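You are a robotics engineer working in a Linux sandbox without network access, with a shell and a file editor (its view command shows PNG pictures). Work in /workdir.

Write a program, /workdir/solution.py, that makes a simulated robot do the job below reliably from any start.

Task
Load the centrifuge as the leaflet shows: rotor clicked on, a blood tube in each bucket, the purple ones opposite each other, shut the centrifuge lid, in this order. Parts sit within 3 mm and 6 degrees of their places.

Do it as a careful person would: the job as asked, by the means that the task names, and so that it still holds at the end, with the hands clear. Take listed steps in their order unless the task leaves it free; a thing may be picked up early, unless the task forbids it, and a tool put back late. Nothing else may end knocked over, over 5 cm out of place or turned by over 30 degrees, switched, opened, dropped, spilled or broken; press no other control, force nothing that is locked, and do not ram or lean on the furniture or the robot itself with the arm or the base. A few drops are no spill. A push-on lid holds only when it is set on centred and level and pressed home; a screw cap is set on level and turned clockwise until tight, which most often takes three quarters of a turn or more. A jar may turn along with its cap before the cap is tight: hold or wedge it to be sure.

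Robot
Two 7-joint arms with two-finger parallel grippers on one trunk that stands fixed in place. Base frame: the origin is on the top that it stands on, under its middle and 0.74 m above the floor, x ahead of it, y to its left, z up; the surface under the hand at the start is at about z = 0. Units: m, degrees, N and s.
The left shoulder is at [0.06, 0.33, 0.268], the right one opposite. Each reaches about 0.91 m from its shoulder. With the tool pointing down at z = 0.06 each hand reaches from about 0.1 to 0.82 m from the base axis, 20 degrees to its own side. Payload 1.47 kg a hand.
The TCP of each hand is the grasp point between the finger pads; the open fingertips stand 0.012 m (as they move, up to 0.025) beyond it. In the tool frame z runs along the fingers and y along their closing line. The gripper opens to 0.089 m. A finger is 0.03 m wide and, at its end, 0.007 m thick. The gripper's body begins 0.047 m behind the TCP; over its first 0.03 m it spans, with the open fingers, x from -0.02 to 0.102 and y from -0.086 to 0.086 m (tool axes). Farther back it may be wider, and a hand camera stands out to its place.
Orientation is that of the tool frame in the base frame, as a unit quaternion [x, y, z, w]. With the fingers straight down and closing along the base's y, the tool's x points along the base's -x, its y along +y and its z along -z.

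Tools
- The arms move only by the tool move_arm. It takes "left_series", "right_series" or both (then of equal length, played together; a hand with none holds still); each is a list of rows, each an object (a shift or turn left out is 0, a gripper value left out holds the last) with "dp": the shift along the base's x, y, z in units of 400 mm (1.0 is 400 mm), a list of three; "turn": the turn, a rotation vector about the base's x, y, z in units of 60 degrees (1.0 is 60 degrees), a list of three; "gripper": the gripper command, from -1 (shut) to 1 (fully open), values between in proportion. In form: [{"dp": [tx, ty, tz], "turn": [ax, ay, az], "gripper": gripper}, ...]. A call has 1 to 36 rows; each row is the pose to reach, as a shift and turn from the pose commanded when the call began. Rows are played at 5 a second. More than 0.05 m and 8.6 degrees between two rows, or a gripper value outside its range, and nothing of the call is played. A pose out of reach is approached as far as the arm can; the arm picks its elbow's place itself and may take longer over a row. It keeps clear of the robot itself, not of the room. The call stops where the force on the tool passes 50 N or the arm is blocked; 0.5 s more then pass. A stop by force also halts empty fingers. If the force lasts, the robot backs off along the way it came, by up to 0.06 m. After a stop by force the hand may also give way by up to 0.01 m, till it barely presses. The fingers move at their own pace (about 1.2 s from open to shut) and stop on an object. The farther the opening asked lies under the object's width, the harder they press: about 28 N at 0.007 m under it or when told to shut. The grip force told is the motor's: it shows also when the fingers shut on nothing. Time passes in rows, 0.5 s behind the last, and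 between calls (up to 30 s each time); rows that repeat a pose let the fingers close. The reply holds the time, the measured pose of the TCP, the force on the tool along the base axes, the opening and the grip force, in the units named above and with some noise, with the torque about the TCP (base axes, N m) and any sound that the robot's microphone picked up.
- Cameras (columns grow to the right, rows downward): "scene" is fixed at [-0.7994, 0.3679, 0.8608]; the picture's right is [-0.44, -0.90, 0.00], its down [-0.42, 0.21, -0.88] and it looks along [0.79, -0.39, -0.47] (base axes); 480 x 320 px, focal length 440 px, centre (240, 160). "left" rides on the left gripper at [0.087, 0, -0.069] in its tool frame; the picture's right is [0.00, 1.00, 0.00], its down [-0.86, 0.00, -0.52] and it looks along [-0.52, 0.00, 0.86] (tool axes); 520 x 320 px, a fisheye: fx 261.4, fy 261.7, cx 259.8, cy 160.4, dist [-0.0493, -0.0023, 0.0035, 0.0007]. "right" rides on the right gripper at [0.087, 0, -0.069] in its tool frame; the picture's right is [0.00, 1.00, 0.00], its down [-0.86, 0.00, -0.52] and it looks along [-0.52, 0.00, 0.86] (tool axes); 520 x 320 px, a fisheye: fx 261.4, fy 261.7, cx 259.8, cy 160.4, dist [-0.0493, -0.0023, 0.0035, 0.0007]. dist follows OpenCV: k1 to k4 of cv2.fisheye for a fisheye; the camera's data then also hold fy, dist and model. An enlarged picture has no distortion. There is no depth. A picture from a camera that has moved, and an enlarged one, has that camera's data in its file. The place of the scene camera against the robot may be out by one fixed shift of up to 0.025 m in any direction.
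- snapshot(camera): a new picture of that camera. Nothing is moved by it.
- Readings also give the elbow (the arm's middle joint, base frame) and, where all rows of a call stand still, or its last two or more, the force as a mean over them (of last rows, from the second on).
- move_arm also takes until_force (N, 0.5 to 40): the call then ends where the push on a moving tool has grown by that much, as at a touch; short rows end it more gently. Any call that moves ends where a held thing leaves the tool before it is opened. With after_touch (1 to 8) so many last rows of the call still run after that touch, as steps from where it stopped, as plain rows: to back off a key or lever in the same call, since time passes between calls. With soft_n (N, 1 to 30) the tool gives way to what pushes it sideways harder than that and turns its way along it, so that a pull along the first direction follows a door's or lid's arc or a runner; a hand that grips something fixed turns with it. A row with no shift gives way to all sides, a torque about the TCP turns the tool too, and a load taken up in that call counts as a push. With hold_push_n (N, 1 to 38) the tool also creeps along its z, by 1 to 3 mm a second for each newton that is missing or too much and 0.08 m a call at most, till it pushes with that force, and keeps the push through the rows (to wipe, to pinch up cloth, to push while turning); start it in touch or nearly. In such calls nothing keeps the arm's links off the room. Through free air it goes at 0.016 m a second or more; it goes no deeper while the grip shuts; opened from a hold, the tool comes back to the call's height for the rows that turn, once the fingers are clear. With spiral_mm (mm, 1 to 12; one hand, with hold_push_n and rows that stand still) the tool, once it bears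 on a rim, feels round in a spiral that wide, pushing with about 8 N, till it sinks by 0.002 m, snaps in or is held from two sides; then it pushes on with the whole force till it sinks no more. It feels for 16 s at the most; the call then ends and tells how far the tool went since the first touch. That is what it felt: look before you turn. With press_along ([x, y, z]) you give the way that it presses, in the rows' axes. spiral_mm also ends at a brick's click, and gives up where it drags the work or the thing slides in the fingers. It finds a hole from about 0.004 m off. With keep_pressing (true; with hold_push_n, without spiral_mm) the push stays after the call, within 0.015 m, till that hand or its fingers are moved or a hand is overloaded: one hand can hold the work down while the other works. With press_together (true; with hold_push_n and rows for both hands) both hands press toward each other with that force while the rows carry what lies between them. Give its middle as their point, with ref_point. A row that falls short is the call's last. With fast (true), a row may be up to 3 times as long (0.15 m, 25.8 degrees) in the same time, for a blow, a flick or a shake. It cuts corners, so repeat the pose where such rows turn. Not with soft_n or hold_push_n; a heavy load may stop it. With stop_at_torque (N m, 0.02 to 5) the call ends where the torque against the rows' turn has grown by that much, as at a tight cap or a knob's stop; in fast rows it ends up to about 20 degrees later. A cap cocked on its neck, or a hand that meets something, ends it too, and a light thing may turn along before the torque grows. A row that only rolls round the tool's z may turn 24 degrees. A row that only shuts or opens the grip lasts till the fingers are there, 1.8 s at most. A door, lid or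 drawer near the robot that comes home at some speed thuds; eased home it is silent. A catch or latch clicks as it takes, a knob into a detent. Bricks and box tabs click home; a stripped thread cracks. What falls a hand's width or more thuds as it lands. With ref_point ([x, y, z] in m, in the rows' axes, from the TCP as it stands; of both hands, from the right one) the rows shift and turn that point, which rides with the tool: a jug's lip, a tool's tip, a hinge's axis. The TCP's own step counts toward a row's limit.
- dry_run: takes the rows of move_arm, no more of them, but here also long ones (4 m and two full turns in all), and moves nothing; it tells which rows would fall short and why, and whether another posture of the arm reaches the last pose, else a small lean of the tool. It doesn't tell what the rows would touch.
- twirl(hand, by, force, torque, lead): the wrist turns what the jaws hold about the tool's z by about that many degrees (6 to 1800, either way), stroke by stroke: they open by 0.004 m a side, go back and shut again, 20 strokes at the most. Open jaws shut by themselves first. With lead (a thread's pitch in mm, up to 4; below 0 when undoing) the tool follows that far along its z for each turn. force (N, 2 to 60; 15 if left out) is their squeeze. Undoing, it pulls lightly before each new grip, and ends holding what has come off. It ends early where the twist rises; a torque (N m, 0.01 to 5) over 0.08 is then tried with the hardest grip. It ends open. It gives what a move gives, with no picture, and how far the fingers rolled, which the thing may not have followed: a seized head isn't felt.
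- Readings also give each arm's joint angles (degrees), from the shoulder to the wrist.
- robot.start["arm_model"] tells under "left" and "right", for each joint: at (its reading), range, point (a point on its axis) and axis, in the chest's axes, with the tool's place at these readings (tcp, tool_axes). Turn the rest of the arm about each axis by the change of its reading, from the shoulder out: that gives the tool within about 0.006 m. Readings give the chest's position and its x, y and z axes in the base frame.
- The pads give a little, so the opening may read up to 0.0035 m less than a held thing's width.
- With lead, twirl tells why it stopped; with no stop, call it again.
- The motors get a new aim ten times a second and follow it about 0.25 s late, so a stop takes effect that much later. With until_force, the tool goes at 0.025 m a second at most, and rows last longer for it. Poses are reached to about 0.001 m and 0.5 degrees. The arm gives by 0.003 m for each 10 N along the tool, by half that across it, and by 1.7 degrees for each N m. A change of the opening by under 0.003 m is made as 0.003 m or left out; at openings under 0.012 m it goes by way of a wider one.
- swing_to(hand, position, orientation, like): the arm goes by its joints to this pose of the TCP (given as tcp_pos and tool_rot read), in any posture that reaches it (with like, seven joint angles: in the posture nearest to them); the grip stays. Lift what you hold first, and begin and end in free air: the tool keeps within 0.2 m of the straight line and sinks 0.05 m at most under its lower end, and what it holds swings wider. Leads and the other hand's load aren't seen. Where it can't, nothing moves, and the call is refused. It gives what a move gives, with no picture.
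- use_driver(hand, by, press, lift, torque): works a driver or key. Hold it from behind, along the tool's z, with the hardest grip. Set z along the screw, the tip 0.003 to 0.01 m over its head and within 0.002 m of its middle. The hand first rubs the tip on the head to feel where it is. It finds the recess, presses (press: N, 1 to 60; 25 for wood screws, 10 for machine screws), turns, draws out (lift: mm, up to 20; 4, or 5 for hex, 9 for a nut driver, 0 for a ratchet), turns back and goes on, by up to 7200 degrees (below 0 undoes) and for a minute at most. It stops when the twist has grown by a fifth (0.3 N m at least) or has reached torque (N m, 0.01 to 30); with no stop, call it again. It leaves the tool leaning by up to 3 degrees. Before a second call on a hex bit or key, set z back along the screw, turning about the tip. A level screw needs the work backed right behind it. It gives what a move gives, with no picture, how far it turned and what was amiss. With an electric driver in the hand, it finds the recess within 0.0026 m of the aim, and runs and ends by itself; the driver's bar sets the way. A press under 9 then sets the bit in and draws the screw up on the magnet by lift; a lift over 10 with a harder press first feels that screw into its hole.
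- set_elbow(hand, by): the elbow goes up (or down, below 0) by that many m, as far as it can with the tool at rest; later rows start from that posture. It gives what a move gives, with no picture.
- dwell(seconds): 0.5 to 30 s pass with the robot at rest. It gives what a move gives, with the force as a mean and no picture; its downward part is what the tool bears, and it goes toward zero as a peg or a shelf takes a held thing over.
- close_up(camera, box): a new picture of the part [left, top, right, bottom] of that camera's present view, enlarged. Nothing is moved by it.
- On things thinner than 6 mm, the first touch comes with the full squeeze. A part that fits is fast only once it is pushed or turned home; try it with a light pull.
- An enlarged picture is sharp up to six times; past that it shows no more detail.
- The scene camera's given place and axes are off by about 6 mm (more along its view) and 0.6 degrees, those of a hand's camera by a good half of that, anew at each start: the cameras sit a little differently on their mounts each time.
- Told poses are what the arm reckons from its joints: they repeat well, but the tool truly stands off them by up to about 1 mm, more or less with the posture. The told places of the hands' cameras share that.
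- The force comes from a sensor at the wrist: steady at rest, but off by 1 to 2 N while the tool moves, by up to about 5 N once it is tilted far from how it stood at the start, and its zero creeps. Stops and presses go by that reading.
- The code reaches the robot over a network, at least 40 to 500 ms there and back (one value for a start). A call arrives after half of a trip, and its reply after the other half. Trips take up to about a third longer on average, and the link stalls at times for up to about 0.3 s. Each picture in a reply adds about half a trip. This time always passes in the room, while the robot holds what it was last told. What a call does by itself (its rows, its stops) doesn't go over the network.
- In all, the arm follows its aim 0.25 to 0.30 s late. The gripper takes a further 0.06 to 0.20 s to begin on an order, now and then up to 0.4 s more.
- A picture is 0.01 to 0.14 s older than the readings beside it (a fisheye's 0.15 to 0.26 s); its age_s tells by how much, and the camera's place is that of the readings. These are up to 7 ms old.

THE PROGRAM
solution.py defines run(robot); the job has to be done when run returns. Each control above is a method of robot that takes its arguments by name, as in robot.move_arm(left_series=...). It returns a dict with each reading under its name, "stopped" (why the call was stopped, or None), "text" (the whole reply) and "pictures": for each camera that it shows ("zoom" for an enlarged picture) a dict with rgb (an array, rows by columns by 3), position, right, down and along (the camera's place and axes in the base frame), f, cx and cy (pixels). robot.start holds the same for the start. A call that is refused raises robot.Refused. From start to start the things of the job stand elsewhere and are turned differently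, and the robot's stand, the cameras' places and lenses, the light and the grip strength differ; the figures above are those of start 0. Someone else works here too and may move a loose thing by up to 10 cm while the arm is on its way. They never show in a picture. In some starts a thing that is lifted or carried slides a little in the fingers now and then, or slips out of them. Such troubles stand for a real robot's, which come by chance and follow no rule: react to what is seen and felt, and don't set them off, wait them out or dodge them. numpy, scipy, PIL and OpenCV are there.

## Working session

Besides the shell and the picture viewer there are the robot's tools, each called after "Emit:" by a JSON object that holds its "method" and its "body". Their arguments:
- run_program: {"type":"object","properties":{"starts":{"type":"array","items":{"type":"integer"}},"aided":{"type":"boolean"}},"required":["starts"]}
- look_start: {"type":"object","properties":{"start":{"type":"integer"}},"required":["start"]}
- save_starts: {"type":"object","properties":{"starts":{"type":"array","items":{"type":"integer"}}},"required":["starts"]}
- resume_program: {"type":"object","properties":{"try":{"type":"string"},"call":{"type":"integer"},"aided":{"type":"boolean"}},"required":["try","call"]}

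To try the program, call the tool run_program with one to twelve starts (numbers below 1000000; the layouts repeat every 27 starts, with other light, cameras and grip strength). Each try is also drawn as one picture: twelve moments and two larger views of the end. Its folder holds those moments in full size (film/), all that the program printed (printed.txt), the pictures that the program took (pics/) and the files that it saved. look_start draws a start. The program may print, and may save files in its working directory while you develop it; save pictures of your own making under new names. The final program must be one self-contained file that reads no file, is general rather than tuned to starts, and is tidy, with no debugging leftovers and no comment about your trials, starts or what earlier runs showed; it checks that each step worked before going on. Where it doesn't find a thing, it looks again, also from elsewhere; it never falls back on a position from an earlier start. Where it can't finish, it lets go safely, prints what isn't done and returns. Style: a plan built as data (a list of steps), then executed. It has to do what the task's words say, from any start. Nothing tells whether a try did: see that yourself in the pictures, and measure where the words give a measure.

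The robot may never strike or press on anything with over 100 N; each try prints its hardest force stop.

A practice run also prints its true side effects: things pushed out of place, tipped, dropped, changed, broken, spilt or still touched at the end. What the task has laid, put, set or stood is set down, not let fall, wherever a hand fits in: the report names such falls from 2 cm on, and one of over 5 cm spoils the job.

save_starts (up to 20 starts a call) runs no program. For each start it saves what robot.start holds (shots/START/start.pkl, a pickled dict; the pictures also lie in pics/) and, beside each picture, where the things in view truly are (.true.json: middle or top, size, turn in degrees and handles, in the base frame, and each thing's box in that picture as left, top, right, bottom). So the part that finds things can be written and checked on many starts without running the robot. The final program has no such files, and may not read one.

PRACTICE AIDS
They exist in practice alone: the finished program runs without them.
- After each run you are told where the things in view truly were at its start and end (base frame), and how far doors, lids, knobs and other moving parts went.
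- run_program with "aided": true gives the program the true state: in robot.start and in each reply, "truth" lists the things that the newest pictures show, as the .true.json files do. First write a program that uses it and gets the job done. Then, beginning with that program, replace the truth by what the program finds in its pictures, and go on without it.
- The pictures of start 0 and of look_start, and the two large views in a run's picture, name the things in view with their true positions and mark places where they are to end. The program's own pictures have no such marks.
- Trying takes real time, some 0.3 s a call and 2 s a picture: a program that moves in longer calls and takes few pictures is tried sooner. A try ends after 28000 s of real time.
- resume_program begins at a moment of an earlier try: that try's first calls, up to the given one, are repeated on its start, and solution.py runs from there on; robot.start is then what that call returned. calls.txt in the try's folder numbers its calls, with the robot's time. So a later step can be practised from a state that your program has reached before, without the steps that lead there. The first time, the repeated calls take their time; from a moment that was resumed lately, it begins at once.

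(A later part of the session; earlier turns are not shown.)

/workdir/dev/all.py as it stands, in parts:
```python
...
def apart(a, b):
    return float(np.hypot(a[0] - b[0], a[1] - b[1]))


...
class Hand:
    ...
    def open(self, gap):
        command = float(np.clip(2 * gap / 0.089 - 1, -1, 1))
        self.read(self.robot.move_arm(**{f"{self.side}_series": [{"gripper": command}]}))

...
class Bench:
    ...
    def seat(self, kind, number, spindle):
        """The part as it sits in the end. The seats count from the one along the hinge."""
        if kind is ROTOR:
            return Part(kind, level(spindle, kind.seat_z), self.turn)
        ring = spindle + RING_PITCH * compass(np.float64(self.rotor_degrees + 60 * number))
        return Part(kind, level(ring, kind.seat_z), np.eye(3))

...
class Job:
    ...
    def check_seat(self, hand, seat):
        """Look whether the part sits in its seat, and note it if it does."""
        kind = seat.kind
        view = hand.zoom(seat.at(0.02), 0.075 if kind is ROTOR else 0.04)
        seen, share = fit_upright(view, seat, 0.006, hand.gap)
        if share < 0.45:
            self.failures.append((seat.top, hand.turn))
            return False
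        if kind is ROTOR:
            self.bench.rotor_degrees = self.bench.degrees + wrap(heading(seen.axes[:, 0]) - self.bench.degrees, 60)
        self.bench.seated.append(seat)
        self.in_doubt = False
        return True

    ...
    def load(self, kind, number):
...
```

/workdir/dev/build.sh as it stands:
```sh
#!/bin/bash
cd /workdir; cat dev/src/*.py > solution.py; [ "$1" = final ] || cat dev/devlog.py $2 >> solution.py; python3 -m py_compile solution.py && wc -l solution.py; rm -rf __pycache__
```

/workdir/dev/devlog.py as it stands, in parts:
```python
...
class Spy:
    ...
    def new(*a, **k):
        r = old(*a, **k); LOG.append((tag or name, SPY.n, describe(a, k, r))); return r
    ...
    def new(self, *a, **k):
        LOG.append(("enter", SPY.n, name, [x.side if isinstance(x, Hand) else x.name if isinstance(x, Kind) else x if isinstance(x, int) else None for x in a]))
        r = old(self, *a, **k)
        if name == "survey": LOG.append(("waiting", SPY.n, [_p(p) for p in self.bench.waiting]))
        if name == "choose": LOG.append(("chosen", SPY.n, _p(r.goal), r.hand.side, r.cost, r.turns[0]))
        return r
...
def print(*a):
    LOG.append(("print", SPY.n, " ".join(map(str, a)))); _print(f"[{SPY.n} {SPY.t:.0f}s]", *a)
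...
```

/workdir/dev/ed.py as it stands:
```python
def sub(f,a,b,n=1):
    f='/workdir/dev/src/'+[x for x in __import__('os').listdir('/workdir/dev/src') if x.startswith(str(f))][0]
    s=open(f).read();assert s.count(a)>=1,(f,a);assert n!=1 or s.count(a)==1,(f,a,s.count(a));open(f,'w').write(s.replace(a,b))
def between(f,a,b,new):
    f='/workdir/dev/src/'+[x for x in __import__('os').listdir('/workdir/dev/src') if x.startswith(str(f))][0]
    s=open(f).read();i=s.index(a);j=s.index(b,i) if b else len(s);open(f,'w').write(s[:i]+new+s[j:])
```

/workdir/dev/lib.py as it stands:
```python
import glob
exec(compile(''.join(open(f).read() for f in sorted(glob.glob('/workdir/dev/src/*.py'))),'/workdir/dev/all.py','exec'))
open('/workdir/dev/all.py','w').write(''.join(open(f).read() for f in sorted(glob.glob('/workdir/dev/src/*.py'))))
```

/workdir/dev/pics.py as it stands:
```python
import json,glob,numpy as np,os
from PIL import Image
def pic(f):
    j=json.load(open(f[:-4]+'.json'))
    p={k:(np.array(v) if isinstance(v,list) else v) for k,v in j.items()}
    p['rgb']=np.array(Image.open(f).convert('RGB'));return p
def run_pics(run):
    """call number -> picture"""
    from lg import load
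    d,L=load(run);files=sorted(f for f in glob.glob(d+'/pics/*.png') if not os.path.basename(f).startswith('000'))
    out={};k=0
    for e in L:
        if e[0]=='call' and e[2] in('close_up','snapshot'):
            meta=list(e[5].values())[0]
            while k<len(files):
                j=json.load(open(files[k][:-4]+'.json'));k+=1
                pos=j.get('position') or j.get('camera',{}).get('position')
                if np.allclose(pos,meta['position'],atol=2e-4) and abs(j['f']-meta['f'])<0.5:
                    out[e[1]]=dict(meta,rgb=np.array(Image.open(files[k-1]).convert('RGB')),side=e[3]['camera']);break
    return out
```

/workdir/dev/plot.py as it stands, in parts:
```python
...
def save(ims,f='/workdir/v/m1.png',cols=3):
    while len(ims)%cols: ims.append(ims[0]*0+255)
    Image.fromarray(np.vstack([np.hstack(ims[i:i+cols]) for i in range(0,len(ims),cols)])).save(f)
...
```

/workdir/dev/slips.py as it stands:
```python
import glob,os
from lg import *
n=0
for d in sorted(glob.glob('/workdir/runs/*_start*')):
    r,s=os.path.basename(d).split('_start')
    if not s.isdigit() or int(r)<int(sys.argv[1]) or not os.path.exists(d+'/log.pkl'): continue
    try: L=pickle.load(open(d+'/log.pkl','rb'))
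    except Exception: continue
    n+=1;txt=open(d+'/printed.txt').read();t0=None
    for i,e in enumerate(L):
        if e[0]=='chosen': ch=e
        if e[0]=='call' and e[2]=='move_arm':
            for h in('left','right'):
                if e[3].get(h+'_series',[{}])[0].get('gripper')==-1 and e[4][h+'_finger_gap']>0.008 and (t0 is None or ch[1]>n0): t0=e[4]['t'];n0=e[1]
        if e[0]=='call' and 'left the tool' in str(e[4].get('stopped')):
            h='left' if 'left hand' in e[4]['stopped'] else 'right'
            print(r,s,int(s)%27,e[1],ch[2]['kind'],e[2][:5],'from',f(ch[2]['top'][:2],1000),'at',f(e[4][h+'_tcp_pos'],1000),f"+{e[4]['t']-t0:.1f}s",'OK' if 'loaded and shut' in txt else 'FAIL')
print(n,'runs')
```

View /workdir/v/m1.png

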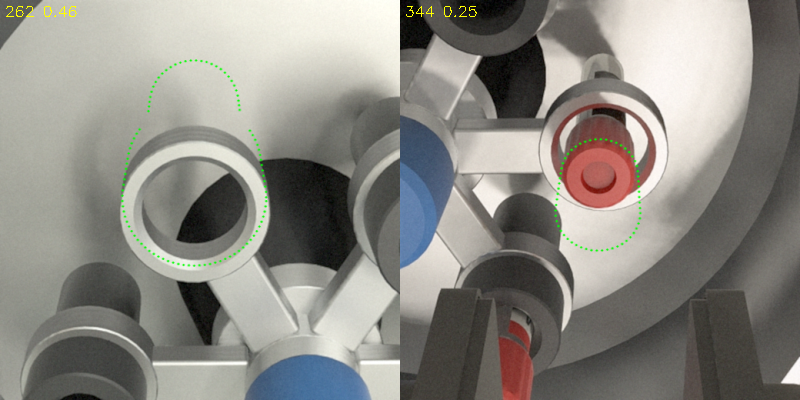

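```bash
cd /workdir/dev; cat > t63.py <<'EOF'
"""seat checks"""
from fv import *
import glob,pickle
out=[]
for d in sorted(glob.glob('/workdir/runs/02[4-9]_start*'))+sorted(glob.glob('/workdir/runs/03*_start*')):
    run=d[14:17]+':'+d.split('start')[1]
    try: _,L=load(run)
    except Exception as e: continue
    for i,e in enumerate(L):
        if e[0]=='enter' and e[2]=='check_seat':
            f=[x for x in L[i:i+4] if x[0]=='fit_part']
            if not f: continue
            f=f[0];g=f[2]
            again=any(x[0]=='enter' and x[2]=='look_again' for x in L[max(0,i-14):i]) and not any(x[0]=='enter' and x[2]=='let_go' for x in L[max(0,i-6):i])
            out.append((run,f[1],g['seen']['kind'],g['share'],apart(g['seen']['top'],g['guess']['top'])*1000,again))
pickle.dump(out,open('/tmp/seats.pkl','wb'))
for k in ('rotor','bucket','red tube','purple tube'):
    S=np.array([o[3:5] for o in out if o[2]==k and not o[5]]);print(k,len(S),'share pct',np.percentile(S[:,0],[0,1,5,50]).round(2),'shift',np.percentile(S[:,1],[50,95,99,100]).round(1))
print([(o[0],o[1],o[2][:3],round(o[3],2),round(o[4],1)) for o in out if o[5]])
print([(o[0],o[1],o[2][:3],round(o[3],2),round(o[4],1)) for o in out if not o[5] and (o[3]<0.62 or o[4]>3)])
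EOF
python3 t63.py
```

```text
rotor 76 share pct [0.58 0.61 0.66 0.76] shift [0.7 1.3 1.7 1.7]
bucket 445 share pct [0.62 0.66 0.7  0.85] shift [0.7 1.5 2.2 2.7]
red tube 267 share pct [0.25 0.7  0.83 0.95] shift [0.9 1.7 2.1 5.6]
purple tube 129 share pct [0.74 0.76 0.78 0.97] shift [0.8 1.9 2.5 3. ]
[('024:70021', 222, 'red', 0.0, 0.0), ('026:3023', 170, 'buc', 0.0, 0.0), ('026:3023', 284, 'buc', 0.41, 9.1), ('026:3025', 215, 'buc', 0.0, 0.0), ('026:3025', 354, 'buc', 0.0, 0.0), ('026:3025', 409, 'buc', 0.0, 0.0), ('026:3025', 619, 'buc', 0.0, 0.0), ('026:3025', 679, 'buc', 0.0, 0.0), ('026:3029', 133, 'buc', 0.0, 0.0), ('026:3029', 322, 'pur', 0.38, 2.4), ('026:3032', 156, 'buc', 0.0, 0.0), ('026:3036', 204, 'buc', 0.0, 0.0), ('026:3036', 338, 'pur', 0.26, 3.8), ('026:3042', 153, 'buc', 0.0, 0.0), ('027:7001', 39, 'rot', 0.0, 0.0), ('027:7304', 168, 'buc', 0.0, 0.0), ('027:7607', 79, 'buc', 0.0, 0.0), ('029:10822', 96, 'buc', 0.0, 0.0), ('029:10825', 70, 'buc', 0.0, 0.0), ('032:81001', 292, 'red', 0.0, 0.0), ('032:81004', 215, 'buc', 0.0, 0.0), ('032:81004', 359, 'buc', 0.39, 9.4), ('032:81004', 552, 'buc', 0.0, 0.0), ('032:81004', 712, 'buc', 0.0, 0.0), ('032:81004', 922, 'buc', 0.0, 0.0), ('032:81004', 952, 'buc', 0.45, 9.3), ('032:81004', 993, 'buc', 0.0, 0.0), ('032:81004', 1051, 'buc', 0.0, 0.0), ('034:162011', 39, 'rot', 0.0, 0.0), ('034:162011', 140, 'buc', 0.0, 0.0), ('034:162026', 48, 'rot', 0.0, 0.0), ('034:162026', 63, 'rot', 0.0, 0.0), ('034:162026', 262, 'buc', 0.46, 9.5), ('034:162026', 350, 'red', 0.16, 3.9), ('034:162026', 399, 'red', 0.18, 4.5), ('034:162026', 454, 'red', 0.38, 5.9), ('034:162026', 508, 'red', 0.22, 5.0), ('034:162026', 551, 'red', 0.31, 5.4), ('034:162026', 704, 'red', 0.43, 5.7), ('034:162026', 743, 'red', 0.23, 4.4), ('034:162026',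 774, 'red', 0.21, 4.8), ('034:162026', 809, 'red', 0.43, 5.5)]
[('024:277777', 70, 'rot', 0.62, 0.4), ('032:81001', 344, 'pur', 0.79, 3.0), ('032:81007', 158, 'buc', 0.62, 1.0), ('032:81026', 64, 'rot', 0.58, 1.0), ('034:162026', 344, 'red', 0.25, 5.6)]
```

```bash
cd /workdir/dev; cat > /tmp/e.py <<'EOF'
from ed import *
sub(7,"        if share < 0.45:\n            self.failures.append((seat.top, hand.turn))","        if share < 0.5 or apart(seen.top, seat.top) > 0.0045:\n            self.failures.append((seat.top, hand.turn))")
EOF
PYTHONPATH=. python3 /tmp/e.py; cat e7.py; python3 slips.py 2>/dev/null | tail -25 | cut -c1-200
```

```text
_go, _DROPS = Job.go, {}
def go(self, hand, goal):
    if not _DROPS:
        rng = _DROPS["rng"] = np.random.default_rng(int(abs(self.hands[0].lens["position"][0]) * 1e6 + self.hands[0].lens["f"] * 1e3))
        _DROPS.update(n=0, at={int(rng.integers(2, 8)), int(rng.integers(9, 15))})
    if hand.load and self.bench:
        _DROPS["n"] += 1
        if _DROPS["n"] in _DROPS["at"]:
            first = self.far_space(hand).route(hand.posture, goal, hand.barred)[0]
            for f in [*_DROPS["rng"].uniform(0.2, 0.9, 10), 0.1, 0.0]:
                q = hand.posture + f * (first - hand.posture)
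                if distance_to(self.bench.housing(), level(hand.linkage.tool(q[None])[0], np.array([0.05])))[0] > 0.05: break
            hand.swing(q); hand.open(0.05); self.robot.dwell(seconds=1); print("DROP", hand.load.kind.name, hand.place.round(3)); self.check_load(hand)
    _go(self, hand, goal)
Job.go = go
```

```bash
cd /workdir/dev; ./build.sh dev dev/e7.py
```

```text
2173 solution.py
```

Emit:
{"method": "run_program", "body": {"starts": [216000,216002,216005,216006,216008,216010,216012,216014,216019,216021]}}

```text
start 216000: the program ran to its end; ended at 1868 s after 986 calls; force stops 0; side effects: none; picture: runs/035_start216000/film.png
truly, at the start (base frame, m): bucket middle [0.063, 0.078, 0.032], turned 139.0 degrees; bucket middle [0.136, 0.089, 0.032], turned -120.0 degrees; bucket middle [0.209, -0.292, 0.032], turned -17.0 degrees; bucket middle [0.002, -0.148, 0.032], turned -55.0 degrees; bucket middle [0.353, 0.135, 0.032], turned -111.0 degrees; bucket middle [0.359, 0.05, 0.032], turned -50.0 degrees; blood tube middle [0.265, 0.015, 0.048], turned -101.0 degrees; blood tube middle [0.196, 0.011, 0.048], turned -76.0 degrees; blood tube middle [0.272, -0.054, 0.048], turned -51.0 degrees; blood tube middle [0.303, -0.018, 0.048], turned -26.0 degrees; blood tube middle [0.234, -0.022, 0.048], turned -1.0 degrees; blood tube middle [0.228, 0.047, 0.048], turned 24.0 degrees; rotor middle [0.48, -0.423, 0.028], turned -73.0 degrees; centrifuge lid middle [0.493, -0.073, 0.246], turned to 100.0 degrees (shut 0.0, open 100.0)
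truly, at the end (base frame, m): bucket middle [0.432, -0.167, 0.086], turned -68.0 degrees; bucket middle [0.398, -0.134, 0.086], turned -2.0 degrees; bucket middle [0.419, -0.214, 0.086], turned 30.0 degrees; bucket middle [0.374, -0.227, 0.086], turned -176.0 degrees; bucket middle [0.339, -0.193, 0.086], turned 157.0 degrees; bucket middle [0.351, -0.146, 0.086], turned -51.0 degrees; blood tube middle [0.264, 0.014, 0.048], turned -105.0 degrees; blood tube middle [0.339, -0.192, 0.108], turned -136.0 degrees; blood tube middle [0.432, -0.167, 0.108], turned -51.0 degrees; blood tube middle [0.303, -0.019, 0.048], turned -26.0 degrees; blood tube middle [0.398, -0.134, 0.108], turned 14.0 degrees; blood tube middle [0.207, -0.152, 0.007], turned -27.0 degrees; rotor middle [0.385, -0.18, 0.108], turned -44.0 degrees; centrifuge lid middle [0.493, -0.073, 0.246], turned to 100.0 degrees (shut 0.0, open 100.0); tube rack middle [0.249, -0.004, 0.023], turned -41.0 degrees; bucket rack middle [0.149, -0.07, 0.02], turned -45.0 degrees
truly, parts that move: centrifuge lid turns from 0 (shut) to 100 (open) degrees: 100 at the start, 100 to 100 on the way, 100 at the end
[113 198s] DROP bucket [-0.006 -0.156  0.214]
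[114 200s] hang a bucket in ring 3: the bucket slipped out of the fingers
[201 341s] hang a bucket in ring 6: the fingers missed the bucket
[212 358s] hang a bucket in ring 6: the fingers missed the bucket
[233 391s] hang a bucket in ring 6: the fingers missed the bucket
[253 426s] hang a bucket in ring 6: the fingers missed the bucket
[277 469s] hang a bucket in ring 6: the fingers missed the bucket
[406 690s] DROP red tube [0.264 0.005 0.266]
[407 692s] put a red tube in bucket 6: the red tube slipped out of the fingers
[459 799s] put a red tube in bucket 6: no red tube found within reach
[498 866s] put a red tube in bucket 6: no red tube found within reach
[541 951s] put a red tube in bucket 6: no red tube found within reach
[585 1045s] put a red tube in bucket 6: no red tube found within reach
[773 1427s] put a red tube in bucket 6: no red tube found within reach
[811 1506s] put a red tube in bucket 6: no red tube found within reach
[866 1617s] put a red tube in bucket 6: no red tube found within reach
[932 1757s] put a red tube in bucket 6: no red tube found within reach
[985 1866s] put a red tube in bucket 6: no red tube found within reach
[986 1868s] Not done: put a red tube in bucket 6; put a purple tube in bucket 1; put a purple tube in bucket 4; shut the lid
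[986 1868s] real 2939s cpu 268s

start 216002: the program ran to its end; ended at 471 s after 242 calls; force stops 0; side effects: cf bucket is still touched; picture: runs/035_start216002/film.png
truly, at the start (base frame, m): bucket middle [0.086, -0.16, 0.032], turned -76.0 degrees; bucket middle [0.157, -0.195, 0.032], turned 60.0 degrees; bucket middle [0.202, -0.303, 0.032], turned 26.0 degrees; bucket middle [0.008, -0.186, 0.032], turned 129.0 degrees; bucket middle [0.015, -0.1, 0.032], turned 148.0 degrees; bucket middle [0.228, -0.359, 0.032], turned 27.0 degrees; blood tube middle [0.342, 0.108, 0.048], turned -77.0 degrees; blood tube middle [0.28, 0.077, 0.048], turned -52.0 degrees; blood tube middle [0.376, 0.048, 0.048], turned -27.0 degrees; blood tube middle [0.39, 0.093, 0.048], turned -2.0 degrees; blood tube middle [0.328, 0.062, 0.048], turned 23.0 degrees; blood tube middle [0.295, 0.123, 0.048], turned 48.0 degrees; rotor middle [0.486, -0.42, 0.028], turned 116.0 degrees; centrifuge lid middle [0.493, -0.073, 0.246], turned to 100.0 degrees (shut 0.0, open 100.0)
truly, at the end (base frame, m): bucket middle [0.338, -0.191, 0.086], turned -61.0 degrees; bucket middle [0.352, -0.145, 0.086], turned 46.0 degrees; bucket middle [0.418, -0.215, 0.086], turned 69.0 degrees; bucket middle [0.432, -0.169, 0.086], turned 173.0 degrees; bucket middle [0.485, -0.419, 0.176], turned 89.0 degrees; bucket middle [0.399, -0.134, 0.086], turned -49.0 degrees; blood tube middle [0.342, 0.108, 0.048], turned -77.0 degrees; blood tube middle [0.28, 0.077, 0.048], turned -52.0 degrees; blood tube middle [0.376, 0.048, 0.048], turned -27.0 degrees; blood tube middle [0.39, 0.093, 0.048], turned -2.0 degrees; blood tube middle [0.328, 0.062, 0.048], turned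 23.0 degrees; blood tube middle [0.295, 0.123, 0.048], turned 48.0 degrees; rotor middle [0.385, -0.18, 0.108], turned -166.0 degrees; centrifuge lid middle [0.493, -0.073, 0.246], turned to 100.0 degrees (shut 0.0, open 100.0); centrifuge middle [0.378, -0.187, 0.067], turned -45.0 degrees; leaflet middle [0.804, -0.342, 0.133], turned -61.0 degrees
truly, parts that move: centrifuge lid turns from 0 (shut) to 100 (open) degrees: 100 at the start, 100 to 100 on the way, 100 at the end
[88 166s] DROP bucket [ 0.117 -0.082  0.269]
[89 168s] hang a bucket in ring 2: the bucket slipped out of the fingers
[242 471s] hang a bucket in ring 6: the bucket has tipped in the fingers
[242 471s] hang a bucket in ring 6: there is no place to set the bucket down
[242 471s] hang a bucket in ring 6: there is no place to set the bucket down
[242 471s] hang a bucket in ring 6: there is no place to set the bucket down
[242 471s] hang a bucket in ring 6: there is no place to set the bucket down
[242 471s] hang a bucket in ring 6: there is no place to set the bucket down
[242 471s] hang a bucket in ring 6: there is no place to set the bucket down
[242 471s] hang a bucket in ring 6: there is no place to set the bucket down
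[242 471s] hang a bucket in ring 6: there is no place to set the bucket down
[242 471s] hang a bucket in ring 6: there is no place to set the bucket down
[242 471s] take the hands away: there is no place to set the bucket down
[242 471s] take the hands away: there is no place to set the bucket down
[242 471s] take the hands away: there is no place to set the bucket down
[242 471s] take the hands away: there is no place to set the bucket down
[242 471s] take the hands away: there is no place to set the bucket down
[242 471s] take the hands away: there is no place to set the bucket down
[242 471s] take the hands away: there is no place to set the bucket down
[242 471s] take the hands away: there is no place to set the bucket down
[242 471s] take the hands away: there is no place to set the bucket down
[242 471s] take the hands away: there is no place to set the bucket down
[242 471s] Not done: hang a bucket in ring 6; put a red tube in bucket 2; put a red tube in bucket 3; put a red tube in bucket 5; put a red tube in bucket 6; put a purple tube in bucket 1; put a purple tube in bucket 4; shut the lid
[242 471s] real 699s cpu 56s

start 216005: the program ran to its end; ended at 2087 s after 980 calls; force stops 0; side effects: none; picture: runs/035_start216005/film.png
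truly, at the start (base frame, m): bucket middle [0.203, -0.295, 0.032], turned 90.0 degrees; bucket middle [0.458, 0.047, 0.032], turned -106.0 degrees; bucket middle [0.086, 0.098, 0.032], turned -91.0 degrees; bucket middle [0.349, 0.173, 0.032], turned 37.0 degrees; bucket middle [0.088, -0.141, 0.032], turned 49.0 degrees; bucket middle [0.037, -0.1, 0.032], turned -55.0 degrees; blood tube middle [0.233, 0.067, 0.048], turned -102.0 degrees; blood tube middle [0.163, 0.065, 0.048], turned -77.0 degrees; blood tube middle [0.237, -0.003, 0.048], turned -52.0 degrees; blood tube middle [0.27, 0.033, 0.048], turned -27.0 degrees; blood tube middle [0.2, 0.031, 0.048], turned -2.0 degrees; blood tube middle [0.196, 0.1, 0.048], turned 23.0 degrees; rotor middle [0.544, -0.402, 0.028], turned 117.0 degrees; centrifuge lid middle [0.493, -0.073, 0.246], turned to 100.0 degrees (shut 0.0, open 100.0)
truly, at the end (base frame, m): bucket middle [0.298, -0.014, 0.012], turned -15.0 degrees; bucket middle [0.432, -0.167, 0.086], turned -169.0 degrees; bucket middle [0.398, -0.133, 0.086], turned -102.0 degrees; bucket middle [0.352, -0.147, 0.086], turned -24.0 degrees; blood tube middle [0.233, 0.067, 0.048], turned -102.0 degrees; blood tube middle [0.163, 0.065, 0.048], turned -77.0 degrees; blood tube middle [0.237, -0.003, 0.048], turned -52.0 degrees; blood tube middle [0.27, 0.033, 0.048], turned -27.0 degrees; blood tube middle [0.2, 0.031, 0.048], turned -2.0 degrees; blood tube middle [0.196, 0.1, 0.048], turned 23.0 degrees; rotor middle [0.385, -0.18, 0.108], turned 135.0 degrees; centrifuge lid middle [0.493, -0.073, 0.246], turned to 100.0 degrees (shut 0.0, open 100.0); ice pack middle [-0.437, 0.762, 0.052], turned 45.0 degrees; ice pack middle [-0.479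, 0.805, 0.052], turned 45.0 degrees; ice pack middle [-0.522, 0.847, 0.052], turned 45.0 degrees; ice pack rack middle [-0.5, 0.826, 0.013], turned -45.0 degrees
truly, parts that move: centrifuge lid turns from 0 (shut) to 100 (open) degrees: 100 at the start, 100 to 100 on the way, 100 at the end
[154 275s] DROP bucket [0.399 0.117 0.307]
[155 277s] hang a bucket in ring 5: the bucket slipped out of the fingers
[322 585s] hang a bucket in ring 6: no bucket could be taken where it seemed to be
[416 768s] hang a bucket in ring 6: no free way for the right arm
[483 934s] hang a bucket in ring 6: no free way for the left arm
[619 1221s] hang a bucket in ring 6: no free way for the left arm
[722 1484s] hang a bucket in ring 6: no bucket found within reach
[764 1581s] hang a bucket in ring 6: no bucket found within reach
[905 1891s] hang a bucket in ring 6: no free way for the left arm
[905 1891s] hang a bucket in ring 6: no free way for the left arm
[953 2017s] hang a bucket in ring 6: no bucket found within reach
[978 2081s] hang a bucket in ring 6: no bucket found within reach
[980 2087s] Not done: hang a bucket in ring 6; put a red tube in bucket 2; put a red tube in bucket 3; put a red tube in bucket 5; put a red tube in bucket 6; put a purple tube in bucket 1; put a purple tube in bucket 4; shut the lid
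[980 2087s] real 3577s cpu 558s

start 216006: the program ran to its end; ended at 686 s after 430 calls; force stops 0; side effects: none; picture: runs/035_start216006/film.png
truly, at the start (base frame, m): bucket middle [0.105, -0.021, 0.032], turned 114.0 degrees; bucket middle [0.031, -0.21, 0.032], turned 30.0 degrees; bucket middle [0.267, -0.45, 0.032], turned -15.0 degrees; bucket middle [0.41, 0.02, 0.032], turned 135.0 degrees; bucket middle [0.095, -0.223, 0.032], turned 62.0 degrees; bucket middle [0.344, 0.104, 0.032], turned 152.0 degrees; blood tube middle [0.276, -0.049, 0.048], turned -101.0 degrees; blood tube middle [0.207, -0.052, 0.048], turned -76.0 degrees; blood tube middle [0.282, -0.118, 0.048], turned -51.0 degrees; blood tube middle [0.314, -0.082, 0.048], turned -26.0 degrees; blood tube middle [0.244, -0.085, 0.048], turned -1.0 degrees; blood tube middle [0.239, -0.016, 0.048], turned 24.0 degrees; rotor middle [0.549, -0.596, 0.028], turned 135.0 degrees; centrifuge lid middle [0.493, -0.143, 0.246], turned to 100.0 degrees (shut 0.0, open 100.0)
truly, at the end (base frame, m): bucket middle [0.351, -0.217, 0.086], turned 115.0 degrees; bucket middle [0.432, -0.239, 0.086], turned 153.0 degrees; bucket middle [0.398, -0.205, 0.086], turned 44.0 degrees; bucket middle [0.373, -0.297, 0.086], turned -130.0 degrees; bucket middle [0.42, -0.284, 0.086], turned -45.0 degrees; bucket middle [0.338, -0.263, 0.086], turned -60.0 degrees; blood tube middle [0.351, -0.216, 0.108], turned -122.0 degrees; blood tube middle [0.339, -0.264, 0.108], turned -122.0 degrees; blood tube middle [0.398, -0.205, 0.108], turned -82.0 degrees; blood tube middle [0.421, -0.284, 0.108], turned -101.0 degrees; blood tube middle [0.432, -0.239, 0.108], turned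 -32.0 degrees; blood tube middle [0.373, -0.297, 0.108], turned -22.0 degrees; rotor middle [0.385, -0.251, 0.108], turned -165.0 degrees; centrifuge lid middle [0.382, -0.254, 0.141], turned to -0.0 degrees (shut 0.0, open 100.0); centrifuge middle [0.378, -0.258, 0.067], turned -45.0 degrees; tube rack middle [0.259, -0.067, 0.023], turned -43.0 degrees
truly, parts that move: centrifuge lid turns from 0 (shut) to 100 (open) degrees: 100 at the start, 0 to 100 on the way, -0 at the end
[160 263s] DROP bucket [ 0.344 -0.001  0.327]
[161 265s] hang a bucket in ring 5: the bucket slipped out of the fingers
[335 550s] DROP purple tube [ 0.298 -0.086  0.276]
[336 552s] put a purple tube in bucket 4: the purple tube slipped out of the fingers
[361 582s] put a purple tube in bucket 4: no free way for the right arm
[368 588s] put a purple tube in bucket 4: no free way for the right arm
[374 592s] put a purple tube in bucket 4: no free way for the right arm
[379 594s] put a purple tube in bucket 4: no free way for the right arm
[385 599s] put a purple tube in bucket 4: no free way for the right arm
[430 685s] The centrifuge is loaded and shut.
[430 685s] real 1134s cpu 36s

start 216008: the program ran to its end; ended at 1699 s after 942 calls; force stops 0; side effects: none; picture: runs/035_start216008/film.png
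truly, at the start (base frame, m): bucket middle [0.074, -0.137, 0.032], turned 156.0 degrees; bucket middle [0.42, 0.085, 0.032], turned 161.0 degrees; bucket middle [0.0, -0.129, 0.032], turned -174.0 degrees; bucket middle [0.076, 0.104, 0.032], turned -64.0 degrees; bucket middle [0.147, 0.145, 0.032], turned -171.0 degrees; bucket middle [0.185, -0.245, 0.032], turned 132.0 degrees; blood tube middle [0.269, 0.047, 0.048], turned -114.0 degrees; blood tube middle [0.201, 0.058, 0.048], turned -89.0 degrees; blood tube middle [0.261, -0.022, 0.048], turned -64.0 degrees; blood tube middle [0.299, 0.007, 0.048], turned -39.0 degrees; blood tube middle [0.231, 0.018, 0.048], turned -14.0 degrees; blood tube middle [0.24, 0.087, 0.048], turned 11.0 degrees; rotor middle [0.544, -0.474, 0.028], turned -53.0 degrees; centrifuge lid middle [0.493, -0.073, 0.246], turned to 100.0 degrees (shut 0.0, open 100.0)
truly, at the end (base frame, m): bucket middle [0.34, -0.193, 0.086], turned -125.0 degrees; bucket middle [0.397, -0.134, 0.086], turned -82.0 degrees; bucket middle [0.351, -0.147, 0.086], turned -34.0 degrees; bucket middle [0.432, -0.167, 0.086], turned 70.0 degrees; bucket middle [0.42, -0.213, 0.086], turned 87.0 degrees; blood tube middle [0.269, 0.047, 0.048], turned -114.0 degrees; blood tube middle [0.201, 0.058, 0.048], turned -89.0 degrees; blood tube middle [0.261, -0.022, 0.048], turned -64.0 degrees; blood tube middle [0.299, 0.007, 0.048], turned -39.0 degrees; blood tube middle [0.231, 0.018, 0.048], turned -14.0 degrees; rotor middle [0.385, -0.18, 0.108], turned 16.0 degrees; centrifuge lid middle [0.493, -0.073, 0.246], turned to 100.0 degrees (shut 0.0, open 100.0)
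truly, parts that move: centrifuge lid turns from 0 (shut) to 100 (open) degrees: 100 at the start, 100 to 100 on the way, 100 at the end
[114 185s] DROP bucket [ 0.13  -0.106  0.255]
[115 186s] hang a bucket in ring 3: the bucket slipped out of the fingers
[198 312s] hang a bucket in ring 6: the fingers missed the bucket
[224 363s] hang a bucket in ring 6: the fingers missed the bucket
[254 413s] hang a bucket in ring 6: the fingers missed the bucket
[276 449s] hang a bucket in ring 6: the fingers missed the bucket
[298 484s] hang a bucket in ring 6: the fingers missed the bucket
[318 515s] hang a bucket in ring 6: the fingers missed the bucket
[466 779s] hang a bucket in ring 6: no bucket found within reach
[653 1131s] hang a bucket in ring 6: no bucket found within reach
[816 1454s] hang a bucket in ring 6: no bucket found within reach
[942 1699s] hang a bucket in ring 6: no bucket found within reach
[942 1699s] Not done: hang a bucket in ring 6; put a red tube in bucket 2; put a red tube in bucket 3; put a red tube in bucket 5; put a red tube in bucket 6; put a purple tube in bucket 1; put a purple tube in bucket 4; shut the lid
[942 1699s] real 2792s cpu 360s

start 216010: the program ran to its end; ended at 1603 s after 872 calls; force stops 0; side effects: none; picture: runs/035_start216010/film.png
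truly, at the start (base frame, m): bucket middle [0.428, -0.219, 0.032], turned 162.0 degrees; bucket middle [0.281, -0.242, 0.032], turned 19.0 degrees; bucket middle [0.265, -0.189, 0.032], turned -68.0 degrees; bucket middle [0.111, 0.21, 0.032], turned -176.0 degrees; bucket middle [0.068, -0.042, 0.032], turned 81.0 degrees; bucket middle [0.078, -0.137, 0.032], turned 173.0 degrees; blood tube middle [0.161, 0.082, 0.048], turned -63.0 degrees; blood tube middle [0.109, 0.037, 0.048], turned -38.0 degrees; blood tube middle [0.209, 0.032, 0.048], turned -13.0 degrees; blood tube middle [0.211, 0.08, 0.048], turned 12.0 degrees; blood tube middle [0.159, 0.035, 0.048], turned 37.0 degrees; blood tube middle [0.111, 0.085, 0.048], turned 62.0 degrees; rotor middle [0.676, -0.197, 0.028], turned -170.0 degrees; centrifuge lid middle [0.45, 0.148, 0.246], turned to 100.0 degrees (shut 0.0, open 100.0)
truly, at the end (base frame, m): bucket middle [0.474, -0.046, 0.086], turned 159.0 degrees; bucket middle [0.474, 0.038, 0.086], turned 5.0 degrees; bucket middle [0.426, 0.038, 0.086], turned -7.0 degrees; bucket middle [0.427, -0.045, 0.086], turned -42.0 degrees; bucket middle [0.402, -0.004, 0.086], turned 174.0 degrees; bucket middle [0.498, -0.003, 0.086], turned -112.0 degrees; blood tube middle [0.161, 0.083, 0.048], turned -63.0 degrees; blood tube middle [0.211, 0.081, 0.048], turned 13.0 degrees; blood tube middle [0.093, -0.147, 0.007], turned -17.0 degrees; rotor middle [0.45, -0.004, 0.108], turned -120.0 degrees; centrifuge lid middle [0.45, 0.148, 0.246], turned to 100.0 degrees (shut 0.0, open 100.0)
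truly, parts that move: centrifuge lid turns from 0 (shut) to 100 (open) degrees: 100 at the start, 100 to 100 on the way, 100 at the end
[149 265s] DROP bucket [ 0.433 -0.216  0.269]
[150 267s] hang a bucket in ring 5: the bucket slipped out of the fingers
[240 415s] DROP red tube [0.16  0.037 0.261]
[241 417s] put a red tube in bucket 3: the red tube slipped out of the fingers
[310 528s] put a red tube in bucket 6: the fingers missed the red tube
[322 543s] put a red tube in bucket 6: the fingers missed the red tube
[344 581s] put a red tube in bucket 6: the fingers missed the red tube
[366 614s] put a red tube in bucket 6: the fingers missed the red tube
[385 641s] put a red tube in bucket 6: the fingers missed the red tube
[403 669s] put a red tube in bucket 6: the fingers missed the red tube
[425 707s] put a red tube in bucket 6: the fingers missed the red tube
[579 998s] put a red tube in bucket 6: no red tube could be taken where it seemed to be
[724 1304s] put a red tube in bucket 6: no red tube found within reach
[872 1603s] put a red tube in bucket 6: no red tube found within reach
[872 1603s] Not done: put a red tube in bucket 6; put a purple tube in bucket 1; put a purple tube in bucket 4; shut the lid
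[872 1603s] real 2656s cpu 201s

start 216012: the program ran to its end; ended at 1808 s after 862 calls; force stops 0; side effects: none; picture: runs/035_start216012/film.png
truly, at the start (base frame, m): bucket middle [0.331, 0.045, 0.032], turned -74.0 degrees; bucket middle [0.289, 0.002, 0.032], turned -39.0 degrees; bucket middle [0.217, -0.075, 0.032], turned -80.0 degrees; bucket middle [0.045, 0.217, 0.032], turned -133.0 degrees; bucket middle [0.415, 0.125, 0.032], turned -44.0 degrees; bucket middle [0.143, -0.042, 0.032], turned 56.0 degrees; blood tube middle [0.101, 0.165, 0.048], turned -6.0 degrees; blood tube middle [0.111, 0.096, 0.048], turned 19.0 degrees; blood tube middle [0.169, 0.177, 0.048], turned 44.0 degrees; blood tube middle [0.13, 0.205, 0.048], turned 69.0 degrees; blood tube middle [0.14, 0.137, 0.048], turned 94.0 degrees; blood tube middle [0.072, 0.124, 0.048], turned 119.0 degrees; rotor middle [0.555, 0.441, 0.028], turned 166.0 degrees; centrifuge lid middle [0.214, 0.422, 0.246], turned to 100.0 degrees (shut 0.0, open 100.0)
truly, at the end (base frame, m): bucket middle [0.309, 0.361, 0.086], turned 28.0 degrees; bucket middle [0.276, 0.327, 0.086], turned 51.0 degrees; bucket middle [0.289, 0.281, 0.086], turned 39.0 degrees; bucket middle [0.152, 0.099, 0.032], turned -62.0 degrees; bucket middle [0.335, 0.268, 0.086], turned -45.0 degrees; bucket middle [0.356, 0.35, 0.086], turned 86.0 degrees; blood tube middle [0.101, 0.165, 0.048], turned -6.0 degrees; blood tube middle [0.111, 0.096, 0.048], turned 19.0 degrees; blood tube middle [0.169, 0.177, 0.048], turned 44.0 degrees; blood tube middle [0.13, 0.205, 0.048], turned 69.0 degrees; blood tube middle [0.14, 0.138, 0.048], turned 98.0 degrees; blood tube middle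 [0.072, 0.124, 0.048], turned 119.0 degrees; rotor middle [0.322, 0.315, 0.108], turned -135.0 degrees; centrifuge lid middle [0.214, 0.422, 0.246], turned to 100.0 degrees (shut 0.0, open 100.0); tube rack middle [0.12, 0.151, 0.023], turned 54.0 degrees
truly, parts that move: centrifuge lid turns from 0 (shut) to 100 (open) degrees: 100 at the start, 100 to 100 on the way, 100 at the end
[64 119s] DROP bucket [0.173 0.098 0.322]
[65 121s] hang a bucket in ring 1: the bucket slipped out of the fingers
[272 533s] hang a bucket in ring 6: no bucket could be taken where it seemed to be
[276 552s] hang a bucket in ring 6: stopped (right hand): the arm was blocked (arm near the robot's body); the commanded pose is now the measured one
[447 904s] hang a bucket in ring 6: no bucket could be taken where it seemed to be
[505 1016s] hang a bucket in ring 6: no bucket found within reach
[619 1270s] hang a bucket in ring 6: no bucket found within reach
[676 1393s] hang a bucket in ring 6: no bucket found within reach
[715 1478s] hang a bucket in ring 6: no bucket found within reach
[769 1596s] hang a bucket in ring 6: no bucket found within reach
[834 1736s] hang a bucket in ring 6: no bucket found within reach
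[860 1797s] hang a bucket in ring 6: no bucket found within reach
[862 1808s] Not done: hang a bucket in ring 6; put a red tube in bucket 2; put a red tube in bucket 3; put a red tube in bucket 5; put a red tube in bucket 6; put a purple tube in bucket 1; put a purple tube in bucket 4; shut the lid
[862 1808s] real 3117s cpu 439s

start 216014: the program ran to its end; ended at 1154 s after 609 calls; force stops 0; side effects: none; picture: runs/035_start216014/film.png
truly, at the start (base frame, m): bucket middle [0.004, -0.167, 0.032], turned 12.0 degrees; bucket middle [0.197, -0.264, 0.032], turned 139.0 degrees; bucket middle [0.029, -0.086, 0.032], turned 178.0 degrees; bucket middle [0.071, 0.094, 0.032], turned 61.0 degrees; bucket middle [0.442, 0.114, 0.032], turned -10.0 degrees; bucket middle [0.092, -0.195, 0.032], turned 60.0 degrees; blood tube middle [0.27, 0.03, 0.048], turned -96.0 degrees; blood tube middle [0.201, 0.021, 0.048], turned -71.0 degrees; blood tube middle [0.282, -0.038, 0.048], turned -46.0 degrees; blood tube middle [0.31, 0.001, 0.048], turned -21.0 degrees; blood tube middle [0.242, -0.009, 0.048], turned 4.0 degrees; blood tube middle [0.229, 0.059, 0.048], turned 29.0 degrees; rotor middle [0.45, -0.449, 0.028], turned 113.0 degrees; centrifuge lid middle [0.493, -0.073, 0.246], turned to 100.0 degrees (shut 0.0, open 100.0)
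truly, at the end (base frame, m): bucket middle [0.398, -0.133, 0.086], turned 87.0 degrees; bucket middle [0.42, -0.214, 0.086], turned 30.0 degrees; bucket middle [0.351, -0.146, 0.086], turned 44.0 degrees; bucket middle [0.432, -0.167, 0.086], turned 165.0 degrees; bucket middle [0.339, -0.193, 0.086], turned 37.0 degrees; bucket middle [0.158, -0.186, 0.012], turned 40.0 degrees; blood tube middle [0.27, 0.03, 0.048], turned -96.0 degrees; blood tube middle [0.201, 0.021, 0.048], turned -71.0 degrees; blood tube middle [0.282, -0.038, 0.048], turned -46.0 degrees; blood tube middle [0.31, 0.001, 0.048], turned -21.0 degrees; blood tube middle [0.242, -0.009, 0.048], turned 4.0 degrees; blood tube middle [0.229, 0.059, 0.048], turned 29.0 degrees; rotor middle [0.385, -0.18, 0.108], turned 135.0 degrees; centrifuge lid middle [0.493, -0.073, 0.246], turned to 100.0 degrees (shut 0.0, open 100.0); bucket rack middle [0.148, -0.071, 0.02], turned -45.0 degrees; tube rack middle [0.256, 0.011, 0.023], turned -36.0 degrees
truly, parts that move: centrifuge lid turns from 0 (shut) to 100 (open) degrees: 100 at the start, 100 to 100 on the way, 100 at the end
[63 113s] DROP bucket [ 0.161 -0.144  0.248]
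[64 114s] hang a bucket in ring 1: the bucket slipped out of the fingers
[202 376s] hang a bucket in ring 6: no free way for the left arm
[213 394s] hang a bucket in ring 6: the fingers missed the bucket
[244 449s] hang a bucket in ring 6: the fingers missed the bucket
[268 498s] hang a bucket in ring 6: the fingers missed the bucket
[288 533s] hang a bucket in ring 6: the fingers missed the bucket
[306 566s] hang a bucket in ring 6: the fingers missed the bucket
[327 604s] hang a bucket in ring 6: no free way for the left arm
[350 644s] hang a bucket in ring 6: the fingers missed the bucket
[460 856s] hang a bucket in ring 6: no bucket found within reach
[608 1144s] hang a bucket in ring 6: no bucket could be taken where it seemed to be
[609 1154s] Not done: hang a bucket in ring 6; put a red tube in bucket 2; put a red tube in bucket 3; put a red tube in bucket 5; put a red tube in bucket 6; put a purple tube in bucket 1; put a purple tube in bucket 4; shut the lid
[609 1154s] real 1885s cpu 204s

start 216019: the program ran to its end; ended at 544 s after 359 calls; force stops 0; side effects: none; picture: runs/035_start216019/film.png
truly, at the start (base frame, m): bucket middle [0.13, -0.18, 0.032], turned 144.0 degrees; bucket middle [0.214, -0.33, 0.032], turned -146.0 degrees; bucket middle [0.36, 0.208, 0.032], turned -124.0 degrees; bucket middle [0.025, -0.137, 0.032], turned -160.0 degrees; bucket middle [0.407, 0.035, 0.032], turned 14.0 degrees; bucket middle [0.106, 0.071, 0.032], turned 166.0 degrees; blood tube middle [0.255, 0.064, 0.048], turned -101.0 degrees; blood tube middle [0.185, 0.06, 0.048], turned -76.0 degrees; blood tube middle [0.261, -0.005, 0.048], turned -51.0 degrees; blood tube middle [0.292, 0.031, 0.048], turned -26.0 degrees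; blood tube middle [0.223, 0.027, 0.048], turned -1.0 degrees; blood tube middle [0.217, 0.096, 0.048], turned 24.0 degrees; rotor middle [0.481, -0.42, 0.028], turned 128.0 degrees; centrifuge lid middle [0.493, -0.073, 0.246], turned to 100.0 degrees (shut 0.0, open 100.0)
truly, at the end (base frame, m): bucket middle [0.398, -0.134, 0.086], turned 34.0 degrees; bucket middle [0.42, -0.214, 0.086], turned 126.0 degrees; bucket middle [0.35, -0.147, 0.086], turned 99.0 degrees; bucket middle [0.34, -0.193, 0.086], turned 66.0 degrees; bucket middle [0.374, -0.227, 0.086], turned -129.0 degrees; bucket middle [0.432, -0.168, 0.086], turned -47.0 degrees; blood tube middle [0.316, -0.058, 0.007], turned 145.0 degrees; blood tube middle [0.34, -0.192, 0.108], turned 180.0 degrees; blood tube middle [0.432, -0.167, 0.108], turned -172.0 degrees; blood tube middle [0.421, -0.214, 0.108], turned -41.0 degrees; blood tube middle [0.398, -0.134, 0.108], turned -30.0 degrees; blood tube middle [0.374, -0.227, 0.108], turned -21.0 degrees; rotor middle [0.385, -0.18, 0.108], turned -165.0 degrees; centrifuge lid middle [0.382, -0.184, 0.141], turned to -0.0 degrees (shut 0.0, open 100.0); centrifuge middle [0.378, -0.187, 0.067], turned -45.0 degrees; bucket rack middle [0.148, -0.071, 0.02], turned -45.0 degrees
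truly, parts that move: centrifuge lid turns from 0 (shut) to 100 (open) degrees: 100 at the start, 0 to 100 on the way, -0 at the end
[159 251s] DROP bucket [0.424 0.079 0.213]
[160 253s] hang a bucket in ring 5: the bucket slipped out of the fingers
[341 509s] DROP purple tube [ 0.308 -0.006  0.294]
[342 510s] put a purple tube in bucket 4: the purple tube slipped out of the fingers
[359 544s] The centrifuge is loaded and shut.
[359 544s] real 912s cpu 32s

start 216021: the program ran to its end; ended at 1629 s after 828 calls; force stops 0; side effects: none; picture: runs/035_start216021/film.png
truly, at the start (base frame, m): bucket middle [0.525, 0.52, 0.032], turned 78.0 degrees; bucket middle [0.595, 0.37, 0.032], turned 180.0 degrees; bucket middle [0.125, 0.267, 0.032], turned 155.0 degrees; bucket middle [0.171, 0.483, 0.032], turned -164.0 degrees; bucket middle [0.266, 0.673, 0.032], turned -179.0 degrees; bucket middle [0.313, 0.714, 0.032], turned 2.0 degrees; blood tube middle [0.41, 0.594, 0.048], turned -152.0 degrees; blood tube middle [0.363, 0.645, 0.048], turned -127.0 degrees; blood tube middle [0.36, 0.545, 0.048], turned -102.0 degrees; blood tube middle [0.408, 0.544, 0.048], turned -77.0 degrees; blood tube middle [0.362, 0.595, 0.048], turned -52.0 degrees; blood tube middle [0.411, 0.644, 0.048], turned -27.0 degrees; rotor middle [0.177, 0.057, 0.028], turned -27.0 degrees; centrifuge lid middle [0.497, 0.3, 0.246], turned to 100.0 degrees (shut 0.0, open 100.0)
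truly, at the end (base frame, m): bucket middle [0.388, 0.323, 0.086], turned 168.0 degrees; bucket middle [0.346, 0.348, 0.086], turned -75.0 degrees; bucket middle [0.303, 0.325, 0.086], turned 52.0 degrees; bucket middle [0.227, 0.449, 0.065], turned 177.0 degrees; bucket middle [0.344, 0.253, 0.086], turned -91.0 degrees; bucket middle [0.387, 0.275, 0.086], turned -44.0 degrees; blood tube middle [0.41, 0.594, 0.048], turned -152.0 degrees; blood tube middle [0.363, 0.645, 0.048], turned -127.0 degrees; blood tube middle [0.36, 0.545, 0.048], turned -102.0 degrees; blood tube middle [0.408, 0.544, 0.048], turned -77.0 degrees; blood tube middle [0.362, 0.595, 0.048], turned -52.0 degrees; blood tube middle [0.411, 0.644, 0.048], turned -27.0 degrees; rotor middle [0.345, 0.3, 0.108], turned 29.0 degrees; centrifuge lid middle [0.497, 0.3, 0.246], turned to 100.0 degrees (shut 0.0, open 100.0)
truly, parts that move: centrifuge lid turns from 0 (shut) to 100 (open) degrees: 100 at the start, 100 to 100 on the way, 100 at the end
[66 103s] DROP bucket [0.228 0.473 0.227]
[67 104s] hang a bucket in ring 1: the bucket slipped out of the fingers
[292 590s] hang a bucket in ring 6: no bucket could be taken where it seemed to be
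[468 896s] hang a bucket in ring 6: no bucket could be taken where it seemed to be
[600 1123s] hang a bucket in ring 6: no bucket could be taken where it seemed to be
[652 1237s] hang a bucket in ring 6: no bucket found within reach
[698 1330s] hang a bucket in ring 6: no bucket found within reach
[742 1421s] hang a bucket in ring 6: no bucket found within reach
[783 1511s] hang a bucket in ring 6: no free way for the left arm
[826 1623s] hang a bucket in ring 6: max() iterable argument is empty
[826 1623s] hang a bucket in ring 6: max() iterable argument is empty
[826 1623s] hang a bucket in ring 6: max() iterable argument is empty
[828 1629s] Not done: hang a bucket in ring 6; put a red tube in bucket 2; put a red tube in bucket 3; put a red tube in bucket 5; put a red tube in bucket 6; put a purple tube in bucket 1; put a purple tube in bucket 4; shut the lid
[828 1629s] real 2659s cpu 419s
```

```bash
cd /workdir/dev; python3 lg.py 035:216019 340 352 | grep -v waiting | cut -c1-170; python3 lg.py 035:216014 202 250 | grep -v -E "waiting|swing" | cut -c1-170
```

```text
340 507s r move_ [307.5 -6.2 294.0] F[-0.3 0.1 -0.3] g49.7 1r  heard: thud
341 dwell None
  ## DROP purple tube [ 0.308 -0.006  0.294]
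342 510s r move_ [307.5 -6.2 294.0] F[-0.2 0.0 -0.2] g0.0 1r  
  ## put a purple tube in bucket 4: the purple tube slipped out of the fingers
343 512s r move_ [307.5 -6.2 294.0] F[-0.4 0.0 -0.3] g49.9 1r  
344 513s r swing [342.2 -76.7 330.3] F[-0.2 0.0 -0.1] g49.9 q[42 -19 -1 120 0 80 93] dq1 
345 514s r swing [351.4 -146.7 255.2] F[0.0 -0.1 0.1] g49.9 q[34 -26 -1 137 -1 69 92] dq1 
346 close_up right
   fit purple tube up [349.7 -146.1 149.0] d [-1.8 0.6 0.0] tilt 0.0 share 0.59
347 516s r move_ [351.3 -146.5 255.2] F[-0.3 -0.2 -0.1] g75.1 1r  
348 517s r swing [351.5 -145.7 375.7] F[-0.4 -0.3 -0.3] g75.1 q[32 -25 0 117 -0 88 93] dq1 
349 520s r swing [499.9 -63.7 444.7] F[-0.3 0.2 0.0] g75.1 q[34 14 -4 63 1 103 -15] dq4 
350 close_up right
351 521s r move_ [498.1 -65.4 444.9] F[-0.1 0.1 -0.1] g75.1 1r [-1 -2 0] 
352 524s r move_ [498.3 -65.4 384.5] F[-0.2 0.1 0.0] g75.1 13r [0 0 -60]until_force=6 
  ## hang a bucket in ring 6: no free way for the left arm
   chosen bucket [173 -212] left 24.6 lean 0
203 380s l move_ [195.1 -174.9 330.2] F[-0.4 0.0 -0.1] g45.6 1r  
206 snapshot left
207 close_up left
   fit bucket up [174.6 -210.7 64.0] d [0.0 0.0 0.0] tilt 0.0 share 0.00
   fit bucket up [179.2 -213.6 104.0] d [0.0 0.0 0.0] tilt 0.0 share 0.00
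   fit bucket fallen [173.1 -212.0 13.3] d [0.3 0.2 0.0] tilt 0.2 share 0.65
208 dry_run None
209 387s l move_ [154.3 -181.2 134.9] F[-0.3 -0.1 -0.2] g45.6 1r [0 0 -0] 
210 391s l move_ [155.0 -182.2 63.2] F[-1.1 0.4 1.6] g45.6 23r [0 0 -107]until_force=6 STOP stopped in row 18  
211 392s l move_ [155.3 -180.9 63.3] F[-0.4 -0.3 0.1] g45.6 1r  
212 394s l move_ [155.1 -179.3 134.7] F[-0.5 0.0 -0.1] g45.6 4r [0 1 72] 
213 snapshot left
  ## hang a bucket in ring 6: the fingers missed the bucket
  > search
215 snapshot left
216 close_up left
   fit bucket up [164.3 -189.6 64.0] d [0.0 0.0 0.0] tilt 0.0 share 0.00
   fit bucket up [158.3 -179.1 104.0] d [0.0 0.0 0.0] tilt 0.0 share 0.00
   fit bucket fallen [173.3 -212.0 13.3] d [-3.2 5.8 -0.4] tilt 0.2 share 0.84
  > search
223 snapshot right
  > search
227 snapshot left
228 close_up left
   fit bucket up [281.1 80.9 104.0] d [0.0 0.0 0.0] tilt 0.0 share 0.00
   fit bucket fallen [275.5 55.5 13.7] d [0.0 0.0 0.0] tilt 0.0 share 0.00
229 close_up left
   fit bucket fallen [345.4 -0.6 13.7] d [0.0 0.0 0.0] tilt 0.0 share 0.00
   chosen bucket [173 -212] left 25.0 lean 0
230 428s l move_ [422.9 160.7 330.0] F[-0.2 -0.1 0.1] g45.6 1r  
236 snapshot left
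237 close_up left
   fit bucket up [152.3 -173.5 64.0] d [0.0 0.0 0.0] tilt 0.0 share 0.00
   fit bucket up [137.3 -151.0 104.0] d [0.0 0.0 0.0] tilt 0.0 share 0.00
   fit bucket fallen [172.4 -211.1 13.7] d [-0.9 0.9 0.4] tilt 0.1 share 0.64
238 dry_run None
239 442s l move_ [147.4 -168.4 135.5] F[-0.1 -0.1 -0.3] g45.6 1r [-1 1 0] 
240 446s l move_ [147.5 -169.7 63.3] F[-0.7 0.6 1.0] g45.6 23r [0 0 -107]until_force=6 STOP stopped in row 18  
241 448s l move_ [147.9 -169.1 63.5] F[-0.3 -0.3 0.0] g45.6 1r  
242 449s l move_ [147.9 -167.6 135.0] F[-0.2 -0.1 -0.5] g45.6 4r [0 1 72] 
243 snapshot left
244 close_up left
   fit bucket up [150.8 -173.5 64.0] d [0.0 0.0 0.0] tilt 0.0 share 0.00
   fit bucket up [135.9 -149.3 104.0] d [0.0 0.0 0.0] tilt 0.0 share 0.00
   fit bucket fallen [172.6 -211.4 13.7] d [3.1 4.4 -0.0] tilt 20.1 share 0.68
  ## hang a bucket in ring 6: the fingers missed the bucket
  > search
246 snapshot left
  > search
248 snapshot left
  > search
```

```bash
cd /workdir/dev; python3 fv.py 035:216019 346; cp /workdir/v/m1.png /workdir/v/a.png; python3 fv.py 035:216014 206 207 213 237; python3 - <<'EOF'
from PIL import Image
a=Image.open('/workdir/v/a.png');b=Image.open('/workdir/v/m1.png')
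o=Image.new('RGB',(a.width+b.width,400));o.paste(a,(0,0));o.paste(b,(a.width,0));o.save('/workdir/v/m1.png')
EOF
```

```text
(no output)
```

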